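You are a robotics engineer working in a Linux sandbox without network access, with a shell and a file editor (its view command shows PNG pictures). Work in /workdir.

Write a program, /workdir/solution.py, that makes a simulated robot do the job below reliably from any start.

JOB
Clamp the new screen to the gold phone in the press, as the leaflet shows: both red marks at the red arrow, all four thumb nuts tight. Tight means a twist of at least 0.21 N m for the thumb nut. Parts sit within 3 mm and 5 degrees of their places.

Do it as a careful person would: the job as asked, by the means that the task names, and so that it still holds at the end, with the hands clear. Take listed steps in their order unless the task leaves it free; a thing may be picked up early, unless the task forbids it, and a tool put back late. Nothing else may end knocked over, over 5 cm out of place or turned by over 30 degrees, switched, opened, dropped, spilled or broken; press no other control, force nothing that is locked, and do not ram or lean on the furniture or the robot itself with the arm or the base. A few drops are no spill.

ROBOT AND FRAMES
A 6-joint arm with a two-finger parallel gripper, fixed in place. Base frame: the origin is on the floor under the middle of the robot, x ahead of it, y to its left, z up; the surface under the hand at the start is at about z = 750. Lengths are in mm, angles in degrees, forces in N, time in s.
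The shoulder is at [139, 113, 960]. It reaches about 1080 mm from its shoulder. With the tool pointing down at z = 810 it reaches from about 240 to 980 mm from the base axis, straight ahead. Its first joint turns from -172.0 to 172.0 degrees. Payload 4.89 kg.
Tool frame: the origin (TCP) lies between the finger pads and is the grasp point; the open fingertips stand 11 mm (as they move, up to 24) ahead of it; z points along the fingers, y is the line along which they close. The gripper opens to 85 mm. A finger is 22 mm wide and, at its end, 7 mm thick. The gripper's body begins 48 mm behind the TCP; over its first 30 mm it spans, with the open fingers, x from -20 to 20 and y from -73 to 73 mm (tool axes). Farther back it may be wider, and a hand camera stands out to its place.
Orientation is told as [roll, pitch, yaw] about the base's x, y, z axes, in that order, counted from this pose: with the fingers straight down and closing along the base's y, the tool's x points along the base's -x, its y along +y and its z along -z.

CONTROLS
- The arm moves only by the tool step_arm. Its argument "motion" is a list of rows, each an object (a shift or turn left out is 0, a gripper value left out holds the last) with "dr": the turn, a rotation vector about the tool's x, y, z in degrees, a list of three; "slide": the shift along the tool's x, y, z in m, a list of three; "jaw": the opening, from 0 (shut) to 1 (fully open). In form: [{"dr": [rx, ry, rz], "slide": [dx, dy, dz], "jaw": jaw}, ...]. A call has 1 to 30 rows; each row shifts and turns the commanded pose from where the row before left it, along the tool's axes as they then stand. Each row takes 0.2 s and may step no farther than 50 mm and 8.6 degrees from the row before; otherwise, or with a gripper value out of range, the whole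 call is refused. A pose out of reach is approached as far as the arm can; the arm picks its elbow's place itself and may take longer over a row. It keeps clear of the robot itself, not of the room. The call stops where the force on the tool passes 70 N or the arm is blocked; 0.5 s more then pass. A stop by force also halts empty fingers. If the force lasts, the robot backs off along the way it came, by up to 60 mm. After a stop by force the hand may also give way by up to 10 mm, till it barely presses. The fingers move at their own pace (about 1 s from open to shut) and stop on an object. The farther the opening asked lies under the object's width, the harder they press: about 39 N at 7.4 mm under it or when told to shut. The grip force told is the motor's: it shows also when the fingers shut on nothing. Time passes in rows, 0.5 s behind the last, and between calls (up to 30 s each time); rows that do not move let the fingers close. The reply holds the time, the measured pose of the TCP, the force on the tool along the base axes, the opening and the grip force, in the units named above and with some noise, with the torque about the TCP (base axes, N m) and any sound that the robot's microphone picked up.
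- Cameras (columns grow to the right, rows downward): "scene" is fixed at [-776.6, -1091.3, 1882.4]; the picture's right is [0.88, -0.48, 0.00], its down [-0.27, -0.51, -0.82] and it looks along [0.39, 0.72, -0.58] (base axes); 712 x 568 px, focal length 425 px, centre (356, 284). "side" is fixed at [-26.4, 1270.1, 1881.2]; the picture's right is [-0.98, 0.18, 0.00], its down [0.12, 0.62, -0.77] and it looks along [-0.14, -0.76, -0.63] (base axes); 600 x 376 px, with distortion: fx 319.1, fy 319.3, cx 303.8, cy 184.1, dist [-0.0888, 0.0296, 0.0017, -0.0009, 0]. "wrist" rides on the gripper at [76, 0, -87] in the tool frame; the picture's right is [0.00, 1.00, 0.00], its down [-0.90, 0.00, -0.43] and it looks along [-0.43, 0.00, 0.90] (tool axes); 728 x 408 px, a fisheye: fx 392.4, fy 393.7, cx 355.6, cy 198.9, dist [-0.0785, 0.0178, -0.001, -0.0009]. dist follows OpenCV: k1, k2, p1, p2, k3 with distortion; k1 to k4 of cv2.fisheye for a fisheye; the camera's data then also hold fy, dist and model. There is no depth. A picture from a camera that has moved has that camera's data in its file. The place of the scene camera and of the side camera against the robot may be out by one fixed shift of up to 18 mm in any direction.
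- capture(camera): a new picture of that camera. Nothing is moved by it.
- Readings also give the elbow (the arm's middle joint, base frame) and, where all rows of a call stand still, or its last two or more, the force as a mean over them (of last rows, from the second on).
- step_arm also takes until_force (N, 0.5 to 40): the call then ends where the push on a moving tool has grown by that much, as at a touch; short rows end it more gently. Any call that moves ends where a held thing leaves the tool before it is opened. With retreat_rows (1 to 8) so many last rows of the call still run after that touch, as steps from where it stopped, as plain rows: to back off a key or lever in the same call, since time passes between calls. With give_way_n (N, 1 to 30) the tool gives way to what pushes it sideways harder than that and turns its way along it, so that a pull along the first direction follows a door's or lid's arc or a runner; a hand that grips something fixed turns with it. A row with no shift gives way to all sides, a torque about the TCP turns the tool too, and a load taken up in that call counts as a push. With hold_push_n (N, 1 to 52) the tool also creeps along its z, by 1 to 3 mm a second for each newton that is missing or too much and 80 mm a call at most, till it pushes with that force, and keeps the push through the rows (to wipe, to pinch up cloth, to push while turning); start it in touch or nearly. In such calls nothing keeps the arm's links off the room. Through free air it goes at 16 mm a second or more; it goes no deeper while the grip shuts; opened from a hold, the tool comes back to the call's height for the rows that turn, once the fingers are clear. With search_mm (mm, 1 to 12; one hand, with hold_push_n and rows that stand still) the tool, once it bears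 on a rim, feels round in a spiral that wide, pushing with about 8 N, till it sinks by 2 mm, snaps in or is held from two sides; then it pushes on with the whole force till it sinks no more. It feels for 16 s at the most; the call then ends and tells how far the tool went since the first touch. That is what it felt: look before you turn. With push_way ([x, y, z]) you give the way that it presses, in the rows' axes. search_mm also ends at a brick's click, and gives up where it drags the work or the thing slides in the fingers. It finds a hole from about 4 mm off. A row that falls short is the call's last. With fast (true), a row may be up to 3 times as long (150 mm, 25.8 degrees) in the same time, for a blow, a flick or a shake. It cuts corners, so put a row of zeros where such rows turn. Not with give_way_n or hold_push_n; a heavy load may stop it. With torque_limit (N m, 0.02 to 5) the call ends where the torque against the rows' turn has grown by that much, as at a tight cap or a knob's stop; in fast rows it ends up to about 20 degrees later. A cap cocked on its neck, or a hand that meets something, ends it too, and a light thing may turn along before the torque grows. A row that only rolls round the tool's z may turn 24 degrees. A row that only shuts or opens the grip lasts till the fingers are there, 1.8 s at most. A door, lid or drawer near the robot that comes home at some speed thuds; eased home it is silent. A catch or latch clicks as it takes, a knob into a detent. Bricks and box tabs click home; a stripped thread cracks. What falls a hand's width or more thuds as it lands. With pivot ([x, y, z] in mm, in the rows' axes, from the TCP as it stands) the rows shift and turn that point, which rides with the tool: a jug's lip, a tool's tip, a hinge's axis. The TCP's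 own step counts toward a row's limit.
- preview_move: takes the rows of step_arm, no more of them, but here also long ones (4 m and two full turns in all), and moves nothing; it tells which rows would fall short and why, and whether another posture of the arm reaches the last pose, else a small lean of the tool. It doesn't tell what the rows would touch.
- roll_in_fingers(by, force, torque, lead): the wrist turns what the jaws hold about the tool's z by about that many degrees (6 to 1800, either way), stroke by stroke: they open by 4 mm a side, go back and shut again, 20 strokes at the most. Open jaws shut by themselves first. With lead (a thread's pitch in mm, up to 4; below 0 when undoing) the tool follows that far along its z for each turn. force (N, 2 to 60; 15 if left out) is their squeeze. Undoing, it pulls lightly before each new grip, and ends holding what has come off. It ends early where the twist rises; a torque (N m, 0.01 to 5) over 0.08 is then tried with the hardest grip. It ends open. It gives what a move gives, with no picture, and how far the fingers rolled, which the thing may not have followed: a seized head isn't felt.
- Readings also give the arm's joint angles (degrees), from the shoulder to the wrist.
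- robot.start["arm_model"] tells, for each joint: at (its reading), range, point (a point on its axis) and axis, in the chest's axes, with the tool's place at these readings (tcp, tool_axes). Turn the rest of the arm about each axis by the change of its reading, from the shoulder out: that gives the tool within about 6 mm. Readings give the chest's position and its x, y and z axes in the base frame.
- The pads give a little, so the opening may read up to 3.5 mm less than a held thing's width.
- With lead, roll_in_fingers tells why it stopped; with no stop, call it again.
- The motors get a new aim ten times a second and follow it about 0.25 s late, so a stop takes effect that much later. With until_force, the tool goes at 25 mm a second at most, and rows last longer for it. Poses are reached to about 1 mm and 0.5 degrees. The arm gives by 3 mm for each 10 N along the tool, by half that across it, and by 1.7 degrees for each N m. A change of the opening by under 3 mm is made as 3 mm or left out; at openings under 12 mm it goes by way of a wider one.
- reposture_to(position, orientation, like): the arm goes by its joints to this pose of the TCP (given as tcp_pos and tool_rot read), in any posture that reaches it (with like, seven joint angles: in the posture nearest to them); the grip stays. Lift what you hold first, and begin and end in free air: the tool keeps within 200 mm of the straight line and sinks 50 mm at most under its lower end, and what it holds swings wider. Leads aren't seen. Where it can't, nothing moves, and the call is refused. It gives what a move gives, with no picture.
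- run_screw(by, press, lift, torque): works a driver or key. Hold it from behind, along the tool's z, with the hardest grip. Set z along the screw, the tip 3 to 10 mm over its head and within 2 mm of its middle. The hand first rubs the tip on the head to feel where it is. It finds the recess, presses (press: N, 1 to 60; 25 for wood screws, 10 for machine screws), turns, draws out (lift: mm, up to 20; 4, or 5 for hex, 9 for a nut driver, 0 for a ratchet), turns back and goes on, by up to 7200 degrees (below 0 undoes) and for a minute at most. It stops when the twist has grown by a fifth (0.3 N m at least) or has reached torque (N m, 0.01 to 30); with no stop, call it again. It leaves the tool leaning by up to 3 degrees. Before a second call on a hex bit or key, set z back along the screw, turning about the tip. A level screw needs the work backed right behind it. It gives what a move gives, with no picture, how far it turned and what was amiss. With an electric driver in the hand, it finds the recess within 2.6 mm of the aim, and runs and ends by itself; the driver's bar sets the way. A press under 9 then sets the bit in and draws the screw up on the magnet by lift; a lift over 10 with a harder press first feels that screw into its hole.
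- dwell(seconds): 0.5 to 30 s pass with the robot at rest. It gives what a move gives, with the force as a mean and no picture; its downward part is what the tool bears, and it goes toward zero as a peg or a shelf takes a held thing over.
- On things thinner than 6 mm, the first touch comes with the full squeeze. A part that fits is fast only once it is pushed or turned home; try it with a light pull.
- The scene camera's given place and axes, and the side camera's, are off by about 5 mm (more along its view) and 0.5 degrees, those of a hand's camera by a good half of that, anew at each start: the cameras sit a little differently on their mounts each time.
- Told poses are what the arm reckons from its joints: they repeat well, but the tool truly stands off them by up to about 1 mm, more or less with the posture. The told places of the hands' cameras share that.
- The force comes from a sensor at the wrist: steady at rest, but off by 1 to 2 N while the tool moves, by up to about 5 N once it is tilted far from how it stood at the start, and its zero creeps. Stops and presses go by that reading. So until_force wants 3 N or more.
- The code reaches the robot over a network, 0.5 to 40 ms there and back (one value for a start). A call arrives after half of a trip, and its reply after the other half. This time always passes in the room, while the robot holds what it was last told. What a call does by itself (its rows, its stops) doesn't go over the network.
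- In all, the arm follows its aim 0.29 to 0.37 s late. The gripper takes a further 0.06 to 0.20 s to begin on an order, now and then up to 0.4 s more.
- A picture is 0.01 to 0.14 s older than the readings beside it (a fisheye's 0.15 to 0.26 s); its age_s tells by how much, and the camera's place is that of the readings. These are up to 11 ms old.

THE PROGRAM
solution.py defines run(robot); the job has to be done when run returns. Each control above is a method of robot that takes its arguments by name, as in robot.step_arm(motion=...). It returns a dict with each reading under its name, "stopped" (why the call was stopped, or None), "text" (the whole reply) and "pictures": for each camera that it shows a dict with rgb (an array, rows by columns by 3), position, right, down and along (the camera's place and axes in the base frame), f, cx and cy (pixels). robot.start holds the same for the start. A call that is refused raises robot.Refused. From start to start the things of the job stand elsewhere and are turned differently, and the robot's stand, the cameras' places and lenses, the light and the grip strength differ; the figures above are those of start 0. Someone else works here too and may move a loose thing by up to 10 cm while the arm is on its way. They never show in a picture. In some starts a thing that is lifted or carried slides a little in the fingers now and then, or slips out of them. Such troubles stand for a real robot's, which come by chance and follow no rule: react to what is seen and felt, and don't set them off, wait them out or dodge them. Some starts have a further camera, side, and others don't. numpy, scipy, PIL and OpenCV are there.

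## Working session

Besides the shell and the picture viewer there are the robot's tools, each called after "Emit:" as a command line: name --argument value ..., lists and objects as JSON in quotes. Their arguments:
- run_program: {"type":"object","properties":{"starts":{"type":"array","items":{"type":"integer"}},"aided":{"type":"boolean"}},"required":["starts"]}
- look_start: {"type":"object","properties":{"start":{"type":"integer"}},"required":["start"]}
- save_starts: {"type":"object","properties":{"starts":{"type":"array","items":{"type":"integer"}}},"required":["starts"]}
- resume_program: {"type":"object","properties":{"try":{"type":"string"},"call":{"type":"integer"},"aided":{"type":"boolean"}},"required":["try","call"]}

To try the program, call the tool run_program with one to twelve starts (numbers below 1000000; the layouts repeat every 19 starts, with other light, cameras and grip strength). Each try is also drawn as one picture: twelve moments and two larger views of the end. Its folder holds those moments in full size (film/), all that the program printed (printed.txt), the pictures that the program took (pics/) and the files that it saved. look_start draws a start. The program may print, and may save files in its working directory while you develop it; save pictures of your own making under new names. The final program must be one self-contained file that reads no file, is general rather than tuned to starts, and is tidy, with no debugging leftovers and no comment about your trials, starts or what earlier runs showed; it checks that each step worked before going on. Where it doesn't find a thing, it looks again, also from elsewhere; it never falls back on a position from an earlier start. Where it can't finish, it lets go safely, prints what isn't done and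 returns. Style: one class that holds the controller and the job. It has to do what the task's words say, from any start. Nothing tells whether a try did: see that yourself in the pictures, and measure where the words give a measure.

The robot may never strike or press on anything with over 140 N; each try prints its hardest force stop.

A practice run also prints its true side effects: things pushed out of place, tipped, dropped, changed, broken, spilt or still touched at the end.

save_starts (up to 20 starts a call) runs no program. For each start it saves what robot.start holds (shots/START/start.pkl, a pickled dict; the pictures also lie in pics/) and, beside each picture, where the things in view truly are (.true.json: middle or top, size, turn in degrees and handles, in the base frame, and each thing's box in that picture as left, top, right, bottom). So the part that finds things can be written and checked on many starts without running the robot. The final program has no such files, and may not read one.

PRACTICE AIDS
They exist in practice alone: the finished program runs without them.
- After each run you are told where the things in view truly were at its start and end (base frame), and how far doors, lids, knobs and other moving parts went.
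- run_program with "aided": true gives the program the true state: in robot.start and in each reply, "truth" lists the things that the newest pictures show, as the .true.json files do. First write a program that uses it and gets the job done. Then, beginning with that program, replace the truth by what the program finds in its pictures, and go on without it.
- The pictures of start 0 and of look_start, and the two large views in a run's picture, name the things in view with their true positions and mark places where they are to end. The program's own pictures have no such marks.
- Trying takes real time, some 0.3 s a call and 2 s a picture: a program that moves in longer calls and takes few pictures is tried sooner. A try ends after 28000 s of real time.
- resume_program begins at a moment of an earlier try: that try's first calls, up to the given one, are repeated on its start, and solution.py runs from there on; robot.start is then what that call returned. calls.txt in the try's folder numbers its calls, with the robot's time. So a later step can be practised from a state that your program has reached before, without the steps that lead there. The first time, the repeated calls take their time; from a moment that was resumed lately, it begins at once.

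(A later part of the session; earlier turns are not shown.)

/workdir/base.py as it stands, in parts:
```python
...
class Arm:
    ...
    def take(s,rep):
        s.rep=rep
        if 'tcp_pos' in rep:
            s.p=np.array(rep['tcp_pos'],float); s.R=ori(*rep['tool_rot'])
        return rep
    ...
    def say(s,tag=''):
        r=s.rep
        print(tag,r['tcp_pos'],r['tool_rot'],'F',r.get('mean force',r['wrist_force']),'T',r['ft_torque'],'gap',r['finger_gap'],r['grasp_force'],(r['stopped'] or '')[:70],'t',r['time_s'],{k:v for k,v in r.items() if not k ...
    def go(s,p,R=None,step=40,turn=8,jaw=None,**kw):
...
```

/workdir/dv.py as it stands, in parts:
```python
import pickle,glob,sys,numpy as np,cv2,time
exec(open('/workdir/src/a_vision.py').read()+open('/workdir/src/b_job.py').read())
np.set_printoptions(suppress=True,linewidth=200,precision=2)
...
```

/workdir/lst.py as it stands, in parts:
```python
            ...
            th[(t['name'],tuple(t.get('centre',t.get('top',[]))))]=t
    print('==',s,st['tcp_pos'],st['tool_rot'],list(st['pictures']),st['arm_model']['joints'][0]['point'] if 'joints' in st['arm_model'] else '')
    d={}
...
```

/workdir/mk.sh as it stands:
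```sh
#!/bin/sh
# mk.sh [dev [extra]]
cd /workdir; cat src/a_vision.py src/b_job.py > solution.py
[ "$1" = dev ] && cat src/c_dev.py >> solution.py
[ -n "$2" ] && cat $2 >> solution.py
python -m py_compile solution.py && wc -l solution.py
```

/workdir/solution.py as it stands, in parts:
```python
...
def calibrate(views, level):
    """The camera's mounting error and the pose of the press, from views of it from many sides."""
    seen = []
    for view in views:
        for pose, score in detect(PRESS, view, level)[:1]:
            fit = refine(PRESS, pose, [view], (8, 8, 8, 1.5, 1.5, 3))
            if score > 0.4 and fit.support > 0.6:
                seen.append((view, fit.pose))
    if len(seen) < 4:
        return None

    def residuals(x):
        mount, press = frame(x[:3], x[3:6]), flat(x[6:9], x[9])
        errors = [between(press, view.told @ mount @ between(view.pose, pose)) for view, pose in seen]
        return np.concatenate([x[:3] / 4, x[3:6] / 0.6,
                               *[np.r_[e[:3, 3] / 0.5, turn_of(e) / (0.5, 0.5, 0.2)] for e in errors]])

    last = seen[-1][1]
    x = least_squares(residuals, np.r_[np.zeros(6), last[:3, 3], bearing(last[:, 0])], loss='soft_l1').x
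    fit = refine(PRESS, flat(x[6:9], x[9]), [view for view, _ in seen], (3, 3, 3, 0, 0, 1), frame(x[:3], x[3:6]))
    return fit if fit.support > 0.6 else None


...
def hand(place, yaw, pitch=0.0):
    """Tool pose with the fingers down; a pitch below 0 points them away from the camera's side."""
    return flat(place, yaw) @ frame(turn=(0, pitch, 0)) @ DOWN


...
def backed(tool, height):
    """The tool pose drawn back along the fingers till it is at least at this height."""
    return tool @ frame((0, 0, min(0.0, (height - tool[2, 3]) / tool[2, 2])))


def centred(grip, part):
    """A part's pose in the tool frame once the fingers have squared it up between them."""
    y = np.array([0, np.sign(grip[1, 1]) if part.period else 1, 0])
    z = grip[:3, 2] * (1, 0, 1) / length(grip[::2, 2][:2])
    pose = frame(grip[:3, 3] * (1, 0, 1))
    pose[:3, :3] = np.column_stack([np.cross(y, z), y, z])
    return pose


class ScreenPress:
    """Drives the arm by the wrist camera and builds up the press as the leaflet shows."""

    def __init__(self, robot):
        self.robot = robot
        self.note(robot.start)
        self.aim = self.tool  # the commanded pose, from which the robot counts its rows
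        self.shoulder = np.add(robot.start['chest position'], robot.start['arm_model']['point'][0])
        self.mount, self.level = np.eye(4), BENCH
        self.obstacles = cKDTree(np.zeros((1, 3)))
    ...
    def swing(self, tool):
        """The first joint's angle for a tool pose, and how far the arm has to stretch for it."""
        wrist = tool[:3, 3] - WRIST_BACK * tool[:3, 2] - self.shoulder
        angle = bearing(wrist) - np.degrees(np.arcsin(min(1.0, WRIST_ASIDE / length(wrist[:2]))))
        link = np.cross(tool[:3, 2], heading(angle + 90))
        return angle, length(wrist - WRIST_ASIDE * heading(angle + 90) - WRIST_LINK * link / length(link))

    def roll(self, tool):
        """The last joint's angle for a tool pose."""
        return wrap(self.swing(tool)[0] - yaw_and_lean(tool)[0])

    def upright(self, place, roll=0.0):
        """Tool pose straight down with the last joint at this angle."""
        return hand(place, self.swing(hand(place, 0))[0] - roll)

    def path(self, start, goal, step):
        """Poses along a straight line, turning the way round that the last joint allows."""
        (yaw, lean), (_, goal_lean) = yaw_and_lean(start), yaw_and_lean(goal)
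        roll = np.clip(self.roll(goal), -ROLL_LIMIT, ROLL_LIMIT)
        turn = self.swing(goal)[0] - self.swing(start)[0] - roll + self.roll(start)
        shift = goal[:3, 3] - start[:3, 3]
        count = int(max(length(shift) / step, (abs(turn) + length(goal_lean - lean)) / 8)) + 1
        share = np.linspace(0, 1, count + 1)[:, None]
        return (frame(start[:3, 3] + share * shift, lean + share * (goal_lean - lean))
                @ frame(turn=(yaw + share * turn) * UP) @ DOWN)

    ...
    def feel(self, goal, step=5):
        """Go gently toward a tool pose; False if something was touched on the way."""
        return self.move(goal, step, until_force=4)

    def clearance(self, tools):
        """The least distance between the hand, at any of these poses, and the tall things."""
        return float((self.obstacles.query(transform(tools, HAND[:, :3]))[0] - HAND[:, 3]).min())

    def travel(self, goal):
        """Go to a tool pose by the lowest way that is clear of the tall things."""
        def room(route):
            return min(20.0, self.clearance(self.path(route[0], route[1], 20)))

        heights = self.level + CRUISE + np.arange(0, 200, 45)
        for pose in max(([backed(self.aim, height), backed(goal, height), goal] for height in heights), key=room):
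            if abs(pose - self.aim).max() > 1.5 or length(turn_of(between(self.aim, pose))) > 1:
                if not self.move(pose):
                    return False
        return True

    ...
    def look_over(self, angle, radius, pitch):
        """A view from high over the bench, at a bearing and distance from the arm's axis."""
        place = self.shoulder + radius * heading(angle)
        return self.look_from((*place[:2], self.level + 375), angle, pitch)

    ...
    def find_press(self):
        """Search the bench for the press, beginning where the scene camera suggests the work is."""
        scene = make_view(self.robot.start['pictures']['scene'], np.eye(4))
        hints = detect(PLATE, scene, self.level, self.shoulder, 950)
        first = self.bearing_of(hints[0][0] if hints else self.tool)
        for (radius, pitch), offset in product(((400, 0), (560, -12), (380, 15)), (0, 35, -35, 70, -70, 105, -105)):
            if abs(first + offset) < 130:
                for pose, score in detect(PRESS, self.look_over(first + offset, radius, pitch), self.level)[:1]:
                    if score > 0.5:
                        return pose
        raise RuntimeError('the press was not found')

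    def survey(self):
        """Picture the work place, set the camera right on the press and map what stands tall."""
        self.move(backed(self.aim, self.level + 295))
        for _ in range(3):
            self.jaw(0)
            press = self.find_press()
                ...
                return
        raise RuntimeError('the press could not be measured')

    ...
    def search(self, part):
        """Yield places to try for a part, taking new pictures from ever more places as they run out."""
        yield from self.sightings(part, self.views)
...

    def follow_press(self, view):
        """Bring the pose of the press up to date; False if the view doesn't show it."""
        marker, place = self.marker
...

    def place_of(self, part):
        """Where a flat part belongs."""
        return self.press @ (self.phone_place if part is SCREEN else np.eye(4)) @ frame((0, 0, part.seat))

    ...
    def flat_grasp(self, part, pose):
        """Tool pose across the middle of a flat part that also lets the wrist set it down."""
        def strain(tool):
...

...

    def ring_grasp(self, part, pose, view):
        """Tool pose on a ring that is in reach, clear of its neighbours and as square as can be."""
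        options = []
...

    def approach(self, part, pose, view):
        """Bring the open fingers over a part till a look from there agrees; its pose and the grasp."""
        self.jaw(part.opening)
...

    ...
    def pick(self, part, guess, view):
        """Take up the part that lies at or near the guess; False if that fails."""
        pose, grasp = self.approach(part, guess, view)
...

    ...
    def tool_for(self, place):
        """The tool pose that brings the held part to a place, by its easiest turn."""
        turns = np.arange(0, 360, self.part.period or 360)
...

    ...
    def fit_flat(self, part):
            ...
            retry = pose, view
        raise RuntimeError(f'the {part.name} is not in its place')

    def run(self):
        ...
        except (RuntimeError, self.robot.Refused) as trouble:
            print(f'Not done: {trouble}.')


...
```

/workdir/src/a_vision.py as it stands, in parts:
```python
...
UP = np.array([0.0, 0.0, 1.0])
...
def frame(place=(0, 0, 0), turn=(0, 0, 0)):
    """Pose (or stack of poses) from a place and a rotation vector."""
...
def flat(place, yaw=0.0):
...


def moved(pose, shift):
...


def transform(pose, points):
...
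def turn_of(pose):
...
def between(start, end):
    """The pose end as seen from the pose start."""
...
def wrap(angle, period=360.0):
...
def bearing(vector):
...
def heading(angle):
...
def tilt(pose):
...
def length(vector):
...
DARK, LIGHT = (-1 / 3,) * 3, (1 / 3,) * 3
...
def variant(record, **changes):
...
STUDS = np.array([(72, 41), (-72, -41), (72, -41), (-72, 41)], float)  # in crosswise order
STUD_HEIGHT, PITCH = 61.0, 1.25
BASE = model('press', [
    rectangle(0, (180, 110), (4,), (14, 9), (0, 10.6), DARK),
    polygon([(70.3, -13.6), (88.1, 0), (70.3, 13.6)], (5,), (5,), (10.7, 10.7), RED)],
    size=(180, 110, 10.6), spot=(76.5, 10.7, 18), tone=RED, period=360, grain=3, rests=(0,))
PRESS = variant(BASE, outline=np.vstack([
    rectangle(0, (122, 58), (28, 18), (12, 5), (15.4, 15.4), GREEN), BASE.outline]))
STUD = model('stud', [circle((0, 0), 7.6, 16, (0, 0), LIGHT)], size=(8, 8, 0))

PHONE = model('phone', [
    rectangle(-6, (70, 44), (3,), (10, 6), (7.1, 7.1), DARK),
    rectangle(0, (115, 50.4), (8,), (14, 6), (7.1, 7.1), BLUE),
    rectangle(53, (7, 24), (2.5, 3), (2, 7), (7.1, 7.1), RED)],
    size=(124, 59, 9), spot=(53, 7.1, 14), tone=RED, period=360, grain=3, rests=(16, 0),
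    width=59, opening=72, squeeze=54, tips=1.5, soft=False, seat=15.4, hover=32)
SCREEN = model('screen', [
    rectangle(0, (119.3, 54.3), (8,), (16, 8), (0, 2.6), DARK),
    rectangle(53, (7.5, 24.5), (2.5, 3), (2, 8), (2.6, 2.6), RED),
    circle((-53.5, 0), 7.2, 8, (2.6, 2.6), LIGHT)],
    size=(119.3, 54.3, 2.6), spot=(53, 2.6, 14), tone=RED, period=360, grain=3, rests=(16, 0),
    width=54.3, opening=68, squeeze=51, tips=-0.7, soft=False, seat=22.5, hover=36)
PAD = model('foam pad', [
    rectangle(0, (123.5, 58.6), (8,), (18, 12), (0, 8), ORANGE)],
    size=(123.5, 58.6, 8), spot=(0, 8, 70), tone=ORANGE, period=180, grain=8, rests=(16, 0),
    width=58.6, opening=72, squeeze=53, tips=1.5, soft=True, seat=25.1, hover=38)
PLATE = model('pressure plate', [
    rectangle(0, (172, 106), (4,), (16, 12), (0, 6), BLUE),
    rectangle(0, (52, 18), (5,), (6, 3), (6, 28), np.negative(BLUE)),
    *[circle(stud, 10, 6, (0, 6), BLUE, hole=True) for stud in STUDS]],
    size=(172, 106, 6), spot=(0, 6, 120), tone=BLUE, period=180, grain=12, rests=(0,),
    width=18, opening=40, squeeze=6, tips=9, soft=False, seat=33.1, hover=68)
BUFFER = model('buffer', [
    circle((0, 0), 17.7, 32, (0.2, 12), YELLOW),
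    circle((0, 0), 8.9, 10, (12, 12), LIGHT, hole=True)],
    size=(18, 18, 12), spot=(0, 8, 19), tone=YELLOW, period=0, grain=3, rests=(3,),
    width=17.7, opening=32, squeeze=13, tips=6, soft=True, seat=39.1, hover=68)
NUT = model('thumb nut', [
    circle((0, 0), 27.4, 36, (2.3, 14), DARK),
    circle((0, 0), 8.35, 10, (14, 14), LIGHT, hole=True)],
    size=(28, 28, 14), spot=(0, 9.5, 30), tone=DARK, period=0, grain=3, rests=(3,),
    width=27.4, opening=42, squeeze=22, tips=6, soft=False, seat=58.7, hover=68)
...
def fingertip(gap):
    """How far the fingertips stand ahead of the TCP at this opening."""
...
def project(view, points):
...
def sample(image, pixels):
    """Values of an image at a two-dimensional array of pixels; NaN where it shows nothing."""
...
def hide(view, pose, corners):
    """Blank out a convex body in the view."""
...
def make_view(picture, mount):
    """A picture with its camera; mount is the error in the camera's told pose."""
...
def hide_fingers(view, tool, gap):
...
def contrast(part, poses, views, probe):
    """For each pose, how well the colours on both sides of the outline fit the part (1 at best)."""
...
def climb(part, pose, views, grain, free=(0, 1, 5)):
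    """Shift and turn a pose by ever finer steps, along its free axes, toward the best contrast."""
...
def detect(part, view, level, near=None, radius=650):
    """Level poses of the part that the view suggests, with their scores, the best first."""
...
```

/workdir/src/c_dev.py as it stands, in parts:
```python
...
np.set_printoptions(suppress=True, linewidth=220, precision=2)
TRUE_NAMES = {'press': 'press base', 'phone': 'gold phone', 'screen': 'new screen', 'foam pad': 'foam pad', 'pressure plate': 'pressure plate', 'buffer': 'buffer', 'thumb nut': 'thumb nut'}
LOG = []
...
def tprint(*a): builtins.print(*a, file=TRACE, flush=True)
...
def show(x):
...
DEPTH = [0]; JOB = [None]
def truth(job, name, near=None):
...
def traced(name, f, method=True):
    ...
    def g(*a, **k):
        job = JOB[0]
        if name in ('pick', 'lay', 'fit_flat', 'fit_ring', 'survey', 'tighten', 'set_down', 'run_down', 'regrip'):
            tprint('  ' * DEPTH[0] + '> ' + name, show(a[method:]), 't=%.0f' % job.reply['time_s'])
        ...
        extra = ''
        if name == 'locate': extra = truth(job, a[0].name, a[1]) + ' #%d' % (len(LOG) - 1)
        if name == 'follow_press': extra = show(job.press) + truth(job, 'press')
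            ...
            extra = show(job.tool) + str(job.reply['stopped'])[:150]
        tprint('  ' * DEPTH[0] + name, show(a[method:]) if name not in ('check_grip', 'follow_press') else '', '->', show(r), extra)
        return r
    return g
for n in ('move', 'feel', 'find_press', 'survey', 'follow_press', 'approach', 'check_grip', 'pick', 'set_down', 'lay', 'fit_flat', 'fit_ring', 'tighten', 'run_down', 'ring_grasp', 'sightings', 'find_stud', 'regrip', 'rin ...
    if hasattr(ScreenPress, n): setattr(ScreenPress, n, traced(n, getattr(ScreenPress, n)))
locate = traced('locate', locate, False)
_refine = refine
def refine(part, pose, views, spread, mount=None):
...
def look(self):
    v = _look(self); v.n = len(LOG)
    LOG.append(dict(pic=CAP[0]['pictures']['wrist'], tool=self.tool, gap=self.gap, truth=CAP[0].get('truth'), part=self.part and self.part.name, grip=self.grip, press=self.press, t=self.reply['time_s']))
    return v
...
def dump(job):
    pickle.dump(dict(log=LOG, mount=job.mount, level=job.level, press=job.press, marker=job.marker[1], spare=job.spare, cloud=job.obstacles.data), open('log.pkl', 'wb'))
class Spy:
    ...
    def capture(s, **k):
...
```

View /workdir/v/a.png

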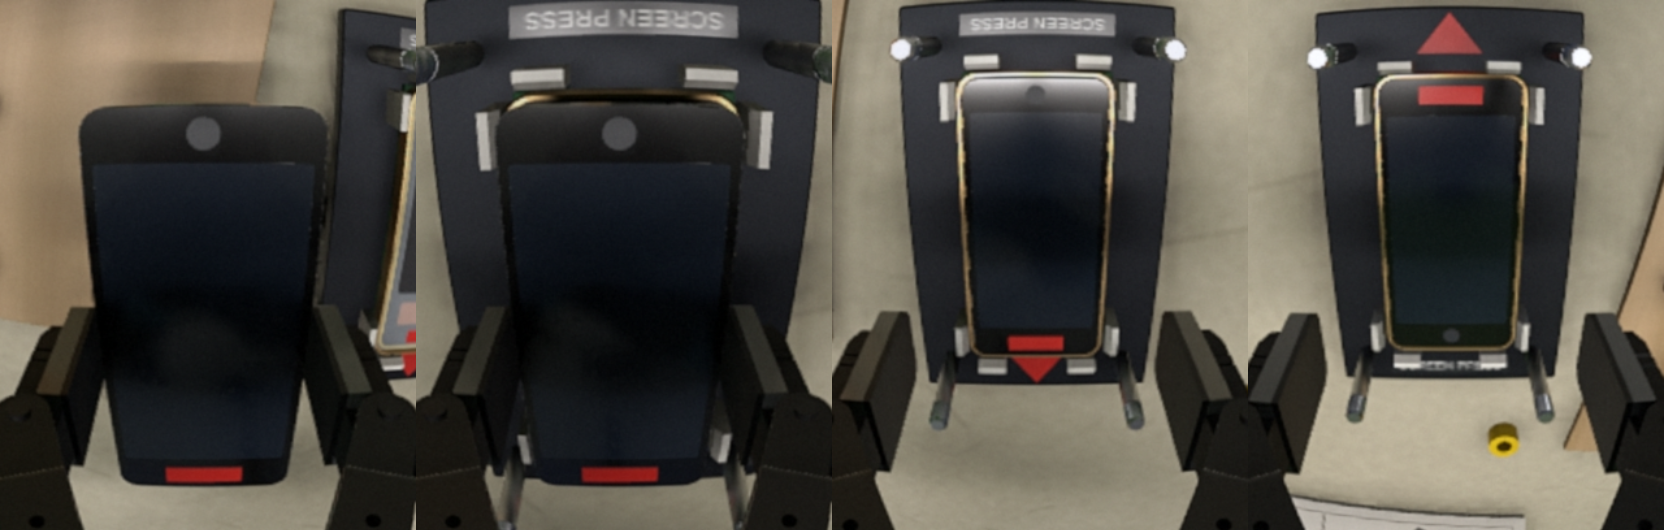

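```bash
cd /workdir && cat > src/b_job.py <<'E'


def track(part, expected, view):
    """The pose of a part that lies level and within a few mm of where it is expected, or None."""
    pose, score = climb(part, expected, [view], 3, (0, 1, 5) if part.period else (0, 1))
    fit = refine(part, pose, [view], (3, 3, 0.4, 0.2, 0.2, 2 * bool(part.period)))
    return fit.pose if fit.support > 0.5 and fit.seen > 0.3 and score > 0.35 * fit.seen else None


def locate(part, guess, views, level, radius):
    """The pose of a resting part within a radius of a guess, from close views; None if it isn't there."""
    found = [climb(part, guess, views[-1:], 3, (0, 1, 5) if part.period else (0, 1))]
    for rest in part.rests if radius else ():
        found += detect(part, views[-1], level + rest, guess[:3, 3], radius + part.spot[0])
    found.sort(key=lambda item: -item[1] if part.period else length(item[0][:2, 3] - guess[:2, 3]))
    for pose in [pose for pose, score in found if score > 0.4][:4]:
        if part.period:
            pose, score = climb(part, pose, views, 3, (0, 1, 2, 5))
            fit = refine(part, pose, views, (4, 4, 4, 2, 2, 3))
        else:
            stereo = len(views) > 1
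            pose, score = climb(part, pose, views, 3, (0, 1, 2, 3, 4) if stereo else (0, 1, 3, 4))
            fit = refine(part, pose, views, (4, 4, 4 * stereo, 15, 15, 0))
        if score > (0.5 if part.period else 0.7) and fit.support > 0.6:
            return fit.pose
    return None


def calibrate(views, level):
    """The camera's mounting error and the pose of the press, from views of it from many sides."""
    seen = []
    for view in views:
        for pose, score in detect(PRESS, view, level)[:1]:
            fit = refine(PRESS, pose, [view], (8, 8, 8, 1.5, 1.5, 3))
            if score > 0.4 and fit.support > 0.6:
                seen.append((view, fit.pose))
    if len(seen) < 4:
        return None

    def residuals(x):
        mount, press = frame(x[:3], x[3:6]), flat(x[6:9], x[9])
        errors = [between(press, view.told @ mount @ between(view.pose, pose)) for view, pose in seen]
        return np.concatenate([x[:3] / 4, x[3:6] / 0.6,
                               *[np.r_[e[:3, 3] / 0.5, turn_of(e) / (0.5, 0.5, 0.2)] for e in errors]])

    last = seen[-1][1]
    x = least_squares(residuals, np.r_[np.zeros(6), last[:3, 3], bearing(last[:, 0])], loss='soft_l1').x
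    fit = refine(PRESS, flat(x[6:9], x[9]), [view for view, _ in seen], (3, 3, 3, 0, 0, 1), frame(x[:3], x[3:6]))
    return fit if fit.support > 0.6 else None


def tall_things(views, level):
    return np.zeros((0, 3))


def clutter(view, pose, yaw, part):
    """How far the bench is from plain where the fingers would come down beside a ring."""
    span = np.linspace(part.width / 2 + 4, part.opening / 2 + 11, 8)
    prints = [(x, side * y, 3) for x in np.linspace(-14, 14, 12) for y in span for side in (-1, 1)]
    around = [(part.width / 2 + 6) * heading(angle) for angle in range(0, 360, 10)]
    ground = flat(pose[:3, 3], yaw)
    under, plain = (sample(view.log, project(view, transform(ground, points))[None])[0] for points in (prints, around))
    if np.isnan(plain).all():
        return 0.0
    return float(np.nan_to_num(np.minimum(abs(under - np.nanmedian(plain, 0)).max(-1), 0.6), nan=0.1).mean())


def box(part, margin):
    x, y, z = part.size
    return list(product((-x / 2 - margin, x / 2 + margin), (-y / 2 - margin, y / 2 + margin), (0, z)))


# ----------------------------------------------------------------------------------------- the arm

BENCH = 750.0  # roughly; the true level is measured on the press
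CRUISE = 108.0  # height of the TCP over the bench at which hand and load clear the studs
TIGHT = 0.26  # N m, with a margin over the 0.21 that is asked for
DOWN = frame(turn=(0, 180, 0))
CAMERA = np.array([76.36, 0.0, -85.79])
WRIST_BACK, WRIST_ASIDE, WRIST_LINK, ARM_LENGTH, ROLL_LIMIT = 242.0, 134.0, 100.0, 810.0, 173.0
HAND = np.array(  # spheres that fill the hand: x, y, z in the tool frame, and the radius
    [(0, side * y, z, radius) for side in (-1, 1)
     for y, z, radius in ((24, 10, 12), (28, -10, 15), (36, -30, 20), (48, -58, 24), (45, -80, 24), (22, -65, 24))]
    + [(0, 0, z, 45) for z in range(-100, -270, -30)] + [(76, 0, -92, 28), (50, 0, -105, 28)], float)


def hand(place, yaw, pitch=0.0):
    """Tool pose with the fingers down; a pitch below 0 points them away from the camera's side."""
    return flat(place, yaw) @ frame(turn=(0, pitch, 0)) @ DOWN


def yaw_and_lean(tool):
    axis = np.cross(-UP, tool[:3, 2])
    lean = axis / (length(axis) + 1e-12) * tilt(tool)
    return bearing(-(frame(turn=-lean) @ tool)[:3, 0]), lean


def backed(tool, height):
    """The tool pose drawn back along the fingers till it is at least at this height."""
    return tool @ frame((0, 0, min(0.0, (height - tool[2, 3]) / tool[2, 2])))


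def centred(grip, part):
    """A part's pose in the tool frame once the fingers have squared it up between them."""
    y = np.array([0, np.sign(grip[1, 1]) if part.period else 1, 0])
    z = grip[:3, 2] * (1, 0, 1)
    pose = frame(grip[:3, 3] * (1, 0, 1))
    pose[:3, :3] = np.column_stack([np.cross(y, z) / length(z), y, z / length(z)])
    return pose


def rolls(angle, step=24.0):
    count = int(np.ceil(abs(angle) / step))
    return [{'dr': [0, 0, angle / count]}] * count


class ScreenPress:
    """Drives the arm by the wrist camera and builds up the press as the leaflet shows."""

    def __init__(self, robot):
        self.robot = robot
        self.bias = np.zeros(3)  # of the TCP's readings against those of the camera
        self.note(robot.start)
        self.aim = self.tool  # the commanded pose, from which the robot counts its rows
        self.shoulder = np.add(robot.start['chest position'], robot.start['arm_model']['point'][0])
        self.mount, self.level = np.eye(4), BENCH
        self.obstacles = cKDTree(np.zeros((1, 3)))
        self.views = []
        self.press = self.spare = None
        self.marker = (PRESS, np.eye(4))  # what the press is followed by, and its pose in the press
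        self.phone_place = np.eye(4)
        self.studs = np.c_[STUDS, np.full(4, STUD_HEIGHT)]  # their tops, in the press
        self.nut_heights = np.full(4, NUT.seat)
        self.part = self.grip = None  # what the fingers hold, and its pose in the tool frame

    # --------------------------------------------------------------------------------- controller

    def note(self, reply):
        self.reply, self.gap = reply, reply['finger_gap']
        turn = Rotation.from_euler('xyz', reply['tool_rot'], degrees=True).as_rotvec(degrees=True)
        self.tool = frame(reply['tcp_pos'] - self.bias, turn) @ DOWN

    def swing(self, tool):
        """The first joint's angle for a tool pose, and how far the arm has to stretch for it."""
        wrist = tool[:3, 3] - WRIST_BACK * tool[:3, 2] - self.shoulder
        angle = bearing(wrist) - np.degrees(np.arcsin(min(1.0, WRIST_ASIDE / length(wrist[:2]))))
        link = np.cross(tool[:3, 2], heading(angle + 90))
        return angle, length(wrist - WRIST_ASIDE * heading(angle + 90) - WRIST_LINK * link / length(link))

    def roll(self, tool):
        """The last joint's angle for a tool pose."""
        return wrap(self.swing(tool)[0] - yaw_and_lean(tool)[0])

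    def upright(self, place, roll=0.0):
        """Tool pose straight down with the last joint at this angle."""
        return hand(place, self.swing(hand(place, 0))[0] - roll)

    def path(self, start, goal, step):
        """Poses along a straight line, turning the way round that the last joint allows."""
        (yaw, lean), (_, goal_lean) = yaw_and_lean(start), yaw_and_lean(goal)
        roll = np.clip(self.roll(goal), -ROLL_LIMIT, ROLL_LIMIT)
        turn = self.swing(goal)[0] - self.swing(start)[0] - roll + self.roll(start)
        shift = goal[:3, 3] - start[:3, 3]
        count = int(max(length(shift) / step, (abs(turn) + length(goal_lean - lean)) / 8)) + 1
        share = np.linspace(0, 1, count + 1)[:, None]
        return (frame(start[:3, 3] + share * shift, lean + share * (goal_lean - lean))
                @ frame(turn=(yaw + share * turn) * UP) @ DOWN)

    def step(self, rows, **stops):
        """Run rows and keep track of the commanded pose; False if the tool was stopped or fell short."""
        self.note(self.robot.step_arm(motion=rows, **stops))
        for row in rows:
            self.aim = self.aim @ frame(np.multiply(row.get('slide', (0, 0, 0)), 1000), row.get('dr', (0, 0, 0)))
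        error = between(self.aim, self.tool)
        arrived = not self.reply['stopped'] and length(error[:3, 3]) < 4 and length(turn_of(error)) < 3
        self.aim = self.aim @ frame(error[:3, 3] / 2, turn_of(error) / 2) if arrived else self.tool
        return arrived

    def move(self, goal, step=40, **stops):
        """Go straight to a tool pose; False if the tool didn't get there."""
        poses = self.path(self.aim, goal, step)
        rows = [{'dr': turn_of(row).tolist(), 'slide': (row[:3, 3] / 1000).tolist()}
                for row in between(poses[:-1], poses[1:])]
        return all(self.step(rows[first:first + 30], **stops) for first in range(0, len(rows), 30))

    def feel(self, goal, step=5):
        """Go gently toward a tool pose; False if something was touched on the way."""
        return self.move(goal, step, until_force=4)

    def clearance(self, tools):
        """The least distance between the hand, at any of these poses, and the tall things."""
        return float((self.obstacles.query(transform(tools, HAND[:, :3]))[0] - HAND[:, 3]).min())

    def travel(self, goal):
        """Go to a tool pose by the lowest way that is clear of the tall things."""
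        def room(route):
            return min(20.0, self.clearance(self.path(route[0], route[1], 20)))

        heights = self.level + CRUISE + np.arange(0, 200, 45)
        for pose in max(([backed(self.aim, height), backed(goal, height), goal] for height in heights), key=room):
            step = between(self.aim, pose)
            if (length(step[:3, 3]) > 1.5 or length(turn_of(step)) > 1) and not self.move(pose):
                return False
        return True

    def rise(self, height=CRUISE):
        self.travel(backed(self.aim, self.level + height))

    def jaw(self, opening):
        self.note(self.robot.step_arm(motion=[{'jaw': opening / 85}]))

    def look(self):
        self.note(self.robot.dwell(seconds=0.5))
        view = make_view(self.robot.capture(camera='wrist')['pictures']['wrist'], self.mount)
        self.bias = self.bias + 0.2 * (transform(self.tool, [CAMERA])[0] - view.told[:3, 3])
        hide_fingers(view, self.tool, self.gap)
        return view

    def look_from(self, place, yaw, pitch):
        self.travel(hand(place, yaw, pitch) @ frame(-CAMERA))
        return self.look()

    def look_over(self, angle, radius, pitch):
        """A view from high over the bench, at a bearing and distance from the arm's axis."""
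        place = self.shoulder + radius * heading(angle)
        return self.look_from((*place[:2], self.level + 375), angle, pitch)

    # ------------------------------------------------------------------------------ finding things

    def bearing_of(self, pose):
        return bearing(pose[:3, 3] - self.shoulder)

    def find_press(self):
        """Search the bench for the press, beginning where the scene camera suggests the work is."""
        scene = make_view(self.robot.start['pictures']['scene'], np.eye(4))
        hints = detect(PLATE, scene, self.level, self.shoulder, 950)
        first = self.bearing_of(hints[0][0] if hints else self.tool)
        for (radius, pitch), offset in product(((400, 0), (560, -12), (380, 15)), (0, 35, -35, 70, -70, 105, -105)):
            if abs(first + offset) < 130:
                for pose, score in detect(PRESS, self.look_over(first + offset, radius, pitch), self.level)[:1]:
                    if score > 0.5:
                        return pose
        raise RuntimeError('the press was not found')

    def survey(self):
        """Picture the work place, set the camera right on the press and map what stands tall."""
        for _ in range(3):
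            self.rise(295)
            self.jaw(0)
            press = self.find_press()
            ahead = self.bearing_of(press)
            near = [self.look_over(ahead + offset, 370, 6) for offset in (-35, 0, 35)]
            far = [self.look_over(ahead + offset, 560, -12) for offset in range(32, -33, -8)]
            self.jaw(85)
            around = []
            for yaw, pitch in ((0, 0), (-85, 0), (-40, 25), (40, -15), (85, 0)):
                sight = hand((0, 0, 0), ahead + yaw, pitch - 25.5)[:3, 2]
                around.append(self.look_from(press[:3, 3] + 15 * UP - 225 * sight, ahead + yaw, pitch))
            fit = calibrate(near + far[::4] + around, self.level)
            if fit:
                self.mount, self.press, self.level = fit.mount, fit.pose, fit.pose[2, 3]
                self.views = [variant(view, pose=view.told @ self.mount) for view in near + far]
                self.obstacles = cKDTree(np.vstack([tall_things(self.views[3:], self.level), np.zeros(3)]))
                return
        raise RuntimeError('the press could not be measured')

    def in_press(self, pose):
        return (abs(between(self.press, pose)[:2, 3]) < np.array(BASE.size[:2]) / 2).all()

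    def sightings(self, part):
        """Where the views at hand suggest that the part lies, each with its view, the likeliest first."""
        found = [(score, pose, view) for view in self.views for rest in part.rests
                 for pose, score in detect(part, view, self.level + rest)
                 if score > (0.5 if part.period else 0.7) and (part.period or not self.in_press(pose))]
        kept = []
        for _, pose, view in sorted(found, key=lambda item: -item[0]):
            if all(length(pose[:2, 3] - other[:2, 3]) > part.size[1] for other, _ in kept):
                kept.append((pose, view))
        return kept

    def search(self, part):
        """Yield places to try for a part, taking new pictures from ever more places as they run out."""
        yield from self.sightings(part)
        ahead = self.bearing_of(self.press)
        for stations in (product(((370, 6), (560, -12)), (-30, 0, 30)),
                         product(((380, 20), (480, 0), (660, -12)), (-50, -15, 15, 50))):
            self.rise(295)
            self.jaw(0)
            self.views = [self.look_over(ahead + offset, *station) for station, offset in stations]
            yield from self.sightings(part)

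    def forget(self, part, pose):
        for view in self.views:
            hide(view, pose, box(part, 0))

    def follow_press(self, view):
        """Bring the pose of the press up to date; False if the view doesn't show it."""
        marker, place = self.marker
        expected = self.press @ place
        pose = track(marker, expected, view)
        if pose is None:
            pose = locate(variant(marker, rests=(place[2, 3],)), expected, [view], self.level, 150)
        if pose is not None:
            turn = wrap(bearing(pose[:, 0]) - bearing(expected[:, 0]), marker.period)
            press = flat(pose[:3, 3], bearing(expected[:, 0]) + turn) @ np.linalg.inv(place)
            self.press = flat((*press[:2, 3], self.level), bearing(press[:, 0]))
        return pose is not None

    def place_of(self, part):
        """Where a flat part belongs."""
        return self.press @ (self.phone_place if part is SCREEN else np.eye(4)) @ frame((0, 0, part.seat))

    def stud_top(self, stud):
        return transform(self.press, self.studs)[stud]

    def over_stud(self, stud):
        """Tool pose that has the camera nearly over a stud and the rest of the plate in view."""
        top = self.stud_top(stud)
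        roll = self.roll(hand(top, bearing(self.press[:3, 3] - top)))
        return self.upright((*top[:2], self.level + CRUISE + 6), np.clip(roll, -150, 150)) @ frame((-55, 0, 0))

    # --------------------------------------------------------------------------- handling one part

    def flat_grasp(self, part, pose):
        """Tool pose across the middle of a flat part that also lets the wrist set it down."""
        def strain(tool):
            laying = abs(self.roll(self.place_of(part) @ between(pose, tool))) if part.period == 360 else 0
            return max(abs(self.roll(tool)), laying) + 360 * (laying > ROLL_LIMIT - 2)

        place = (*pose[:2, 3], max(pose[2, 3] + part.tips, self.level + 0.5) + fingertip(part.width))
        return min((hand(place, bearing(pose[:, 0]) + turn) for turn in (0, 180)), key=strain)

    def ring_grasp(self, part, pose, view):
        """Tool pose on a ring that is in reach, clear of its neighbours and as square as can be."""
        options = []
        for spin, pitch in product(range(0, 360, 10), (0, -15, -25, -35, 15, 25, 35)):
            tool = pose @ hand((0, 0, part.tips), spin, pitch)
            lowest = tool[2, 3] - 11 * abs(tool[2, 0]) - self.level
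            tool = moved(tool, max(0.0, 2 - lowest) * UP) @ frame((0, 0, -fingertip(part.width)))
            if abs(tool[2, 1]) < 0.1 and tilt(tool) < 38 and abs(self.roll(tool)) < ROLL_LIMIT - 15:
                line = tool @ frame([(0, 0, -back) for back in range(0, 140, 20)])
                if max(self.swing(end)[1] for end in line[::6]) < ARM_LENGTH:
                    options.append((
                        2 * max(0.0, 25 - self.clearance(line)) + 100 * clutter(view, pose, yaw_and_lean(tool)[0], part)
                        + (12 + abs(pitch) / 5) * bool(pitch)
                        + abs(self.roll(tool)) / 40 + length(turn_of(between(self.aim, tool))) / 60, tool))
        return min(options, key=lambda option: option[0])[1] if options else None

    def approach(self, part, pose, view):
        """Bring the open fingers over a part till a look from there agrees; its pose and the grasp."""
        self.jaw(part.opening)
        views = []
        for _ in range(7):
            grasp = self.flat_grasp(part, pose) if part.period else self.ring_grasp(part, pose, view)
            if grasp is None:
                break
            above = grasp @ frame((0, 0, -85 if part.period else -70))
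            off = between(above, self.tool)
            if len(views) > (not part.period) and length(off[:2, 3]) < 8 and length(turn_of(off)) < 11:
                return pose, grasp
            if not part.period and not views:
                above = max((above @ frame((0, side, -35)) for side in (-65, 65)), key=self.clearance)
            self.travel(above)
            view = self.look()
            views = [] if part.period else views[:1]
            found = locate(part, pose, views + [view], self.level, 0) if views else None
            if found is None:
                views, found = [], locate(part, pose, [view], self.level, 150)
            if found is None or (not part.period and self.in_press(found)):
                break
            pose = found if not part.period and tilt(found) > 12 else flat(found[:3, 3], bearing(found[:, 0]))
            views.append(view)
        return None, None

    def holding(self):
        return -4 - 4 * self.part.soft < self.gap - self.part.width < 2.5

    def check_grip(self, view):
        """Measure how the part sits in the fingers and blank it out of the view; False if it is gone."""
        part, known = self.part, self.tool @ self.grip
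        shape = variant(part, outline=part.outline * np.r_[1, self.gap / part.width if part.soft else 1, np.ones(7)])
        pose, _ = climb(shape, known, [view], 3, (0, 2, 4) if part.period else (0,))
        fit = refine(shape, pose, [view], (4, 0.5, 3, 0.3, 4, 0.5) if part.period else (3, 0.3, 0.5, 0, 1, 0))
        before, after = contrast(shape, np.array([known, fit.pose]), [view], 1.0)
        if fit.support > 0.85 or (fit.support > 0.4 and after > before + 0.08):
            self.grip = between(self.tool, fit.pose)
        hide(view, self.tool @ self.grip, box(part, 1))
        return self.holding() and max(before, after) > 0.1

    def pick(self, part, guess, view):
        """Take up the part that lies at or near the guess; False if that fails."""
        pose, grasp = self.approach(part, guess, view)
        self.forget(part, guess)
        if pose is None:
            return False
        self.move(grasp @ frame((0, 0, -55)))
        if not self.feel(grasp):
            if between(self.tool, grasp)[2, 3] > 4:
                self.rise()
                return False
            self.move(self.aim @ frame((0, 0, fingertip(part.opening) - fingertip(part.width) - 1.5)))
        self.jaw(part.squeeze)
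        self.part, self.grip = part, centred(between(self.tool, pose), part)
        if part is PLATE and not self.in_press(pose):
            self.spare = pose[:3, 3]
        if self.holding():
            self.move(self.aim @ frame((0, 0, -12)), 6)
            self.rise()
            if self.check_grip(self.look()):
                self.forget(part, pose)
                return True
        self.let_go()
        return False

    def let_go(self):
        self.jaw(self.part.width + 11)
        self.part = self.grip = None
        self.rise(CRUISE + 12)

    def tool_for(self, place):
        """The tool pose that brings the held part to a place, by its easiest turn."""
        turns = np.arange(0, 360, self.part.period or 360)
        return min((place @ flat((0, 0, 0), turn) @ np.linalg.inv(self.grip) for turn in turns),
                   key=lambda tool: abs(self.roll(tool)))

    def set_down(self, place):
        """Lower the held part into its place in the press; how far it stays above it, or None if it is lost."""
        part = self.part
        above = moved(place, (part.hover + self.level - place[2, 3]) * UP)
        self.travel(self.tool_for(above))
        for _ in range(3):
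            if not self.check_grip(self.look()):
                return None
            if length(self.tool_for(above)[:2, 3] - self.tool[:2, 3]) < 1.5:
                break
            self.move(self.tool_for(above))
        self.feel(self.tool_for(moved(place, -5 * UP)), 3)
        on_rim = (self.tool @ self.grip)[2, 3] > max(place[2, 3] + 1.2, self.level + STUD_HEIGHT - 7)
        if part.hover > STUD_HEIGHT and on_rim and self.holding():
            self.step([{'slide': [0, 0, 0]}] * 3, hold_push_n=5, search_mm=4)
            self.aim = self.tool
        return (self.tool @ self.grip)[2, 3] - place[2, 3] if self.holding() else None

    def put_aside(self):
        """Stand the held ring upright where the plate lay, to take it anew; where it is and a view."""
        place = flat((*self.spare[:2], self.level), bearing(self.spare - self.shoulder))
        self.travel(self.tool_for(moved(place, 25 * UP)))
        self.feel(self.tool_for(moved(place, -3 * UP)))
        self.let_go()
        return place, self.look()

    # ------------------------------------------------------------------------------------- the job

    def lay(self, part):
        """Carry the held flat part to the press and lay it in; returns a view of the outcome."""
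        for _ in range(3):
            over = backed(self.tool_for(self.place_of(part)), self.level + CRUISE + 10)
            aside = 65 + 0.8 * part.size[1]
            self.travel(min((over @ frame((0, side, 0)) for side in (-aside, aside)),
                            key=lambda tool: abs(length(tool[:2, 3] - self.shoulder[:2]) - 450)))
            view = self.look()
            if not self.check_grip(view):
                break
            if self.follow_press(view):
                height = self.set_down(self.place_of(part))
                if height is None or height < 5:
                    break
        self.let_go()
        view = self.look()
        if part is not PLATE:
            self.marker = (BASE, np.eye(4))
            self.follow_press(view)
        return view

    def fit_flat(self, part):
        """Put a flat part into the press; returns its pose there."""
        sightings, retry = self.search(part), None
        for _ in range(8):
            sighting, retry = retry or next(sightings, None), None
            if sighting is None:
                break
            if self.pick(part, *sighting):
                view = self.lay(part)
                place = self.place_of(part)
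                pose = track(part, place, view)
                if pose is not None:
                    error = between(place, pose)
                    if length(error[:2, 3]) < 2.2 and abs(bearing(error[:, 0])) < 2.5:
                        return flat(between(self.press, pose)[:3, 3], bearing(between(self.press, pose)[:, 0]))
                retry = place, view
        raise RuntimeError(f'the {part.name} is not in its place')

    def find_stud(self, stud, view):
        """Bring the place of a stud up to date from a view over it; False if the press isn't seen."""
        if not self.follow_press(view):
            return False
        top = track(STUD, frame(self.stud_top(stud)), view)
        if top is not None and length(top[:2, 3] - self.stud_top(stud)[:2]) < 2.5:
            self.studs[stud, :2] = between(self.press, top)[:2, 3]
        return True

    def thread(self, part, stud):
        """Carry the held ring to a stud and set it on; True if it is seen there afterwards."""
        for _ in range(3):
            self.travel(self.over_stud(stud))
            view = self.look()
            if not self.check_grip(view):
                break
            if self.find_stud(stud, view):
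                place = flat((*self.stud_top(stud)[:2], self.level + part.seat), yaw_and_lean(self.aim)[0])
                height = self.set_down(place)
                if height is None or height < (1.2 if part is NUT else 8):
                    break
        self.let_go()
        return self.ring_on(part, stud, part.seat)

    def ring_on(self, part, stud, height):
        self.travel(self.over_stud(stud))
        view = self.look()
        self.follow_press(view)
        place = frame((*self.stud_top(stud)[:2], self.level + height))
        pose = track(part, place, view)
        return pose is not None and length(pose[:2, 3] - place[:2, 3]) < 2.5

    def fit_ring(self, part, stud):
        sightings, retry = self.search(part), None
        for _ in range(12):
            sighting, retry = retry or next(sightings, None), None
            if sighting is None:
                break
            if self.pick(part, *sighting):
                if tilt(self.grip) > 6 or abs(self.grip[0, 3]) > 4:
                    retry = self.put_aside()
                elif self.thread(part, stud):
                    return
        raise RuntimeError(f'{part.name} {stud + 1} is not on its stud')

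    def nut_grasp(self, stud):
        height = self.level + self.nut_heights[stud] + NUT.tips - 1 + fingertip(NUT.width)
        return self.upright((*self.stud_top(stud)[:2], height), -90)

    def run_down(self, stud, strokes):
        """Spin a nut down by half turns."""
        self.jaw(38)
        self.travel(backed(self.nut_grasp(stud), self.level + CRUISE))
        self.feel(self.nut_grasp(stud))
        for _ in range(strokes):
            self.jaw(NUT.squeeze)
            free = self.step(rolls(180), torque_limit=0.1)
            self.log('stroke')
            self.nut_heights[stud] -= PITCH * (self.roll(self.tool) + 90) / 360
            self.jaw(38)
            if not free:
                break
            self.step(rolls(-180))
            self.move(self.nut_grasp(stud))
        self.rise()

    def log(self, tag):
        pass

    def run(self):
        try:
            self.survey()
            phone = self.fit_flat(PHONE)
            self.phone_place = moved(phone, -phone[2, 3] * UP)
            self.fit_flat(SCREEN)
            self.fit_flat(PAD)
            self.marker = (PLATE, self.fit_flat(PLATE))
            for stud in range(4):
                self.fit_ring(BUFFER, stud)
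            for stud in range(4):
                self.fit_ring(NUT, stud)
                self.run_down(stud, 11)
                self.ring_on(NUT, stud, self.nut_heights[stud])
        except (RuntimeError, self.robot.Refused) as trouble:
            print(f'Not done: {trouble}.')


def run(robot):
    ScreenPress(robot).run()
E
python - <<'E'
s=open('/workdir/src/a_vision.py').read()
s=s.replace("(0, 0), LIGHT)], size=(8, 8, 0))","(0, 0), LIGHT)], size=(8, 8, 0), period=0)")
open('/workdir/src/a_vision.py','w').write(s)
s=open('/workdir/src/c_dev.py').read()
s=s.replace("locate = traced('locate', locate, False)","""locate = traced('locate', locate, False); track = traced('track', track, False)
def _log(self, tag): r = self.reply; tprint('  ' * DEPTH[0] + tag, show(self.tool), 'F', r['wrist_force'], 'T', r['ft_torque'][2], 'gap', self.gap, r['grasp_force'], (r['stopped'] or '')[:60], truth(self, 'thumb nut', self.tool))
ScreenPress.log = _log""")
s=s.replace("if name == 'locate': extra","if name in ('locate', 'track'): extra")
s=s.replace("TRUE_NAMES = {","TRUE_NAMES = {'stud': 'xx', ")
s=s.replace("'ring_on', 'twist')","'ring_on', 'twist', 'thread', 'put_aside')").replace("'run_down', 'regrip'):","'run_down', 'regrip', 'thread', 'put_aside'):")
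s=s.replace("""'->', show(r), extra)""","""'->', show(r), extra) if name not in ('fit_flat', 'fit_ring', 'lay', 'run_down', 'survey', 'set_down') else None""")
s=s.replace("show(a[method:]) if name not in ('check_grip', 'follow_press') else ''","show(a[method:]) if name not in ('check_grip', 'follow_press', 'approach', 'pick', 'ring_grasp', 'locate') else ''")
s=s.replace("marker=job.marker[1],","marker=job.marker[1], studs=job.studs, nut_heights=job.nut_heights, bias=job.bias,")
open('/workdir/src/c_dev.py','w').write(s)
E
./mk.sh dev
```

```text
1005 solution.py
```

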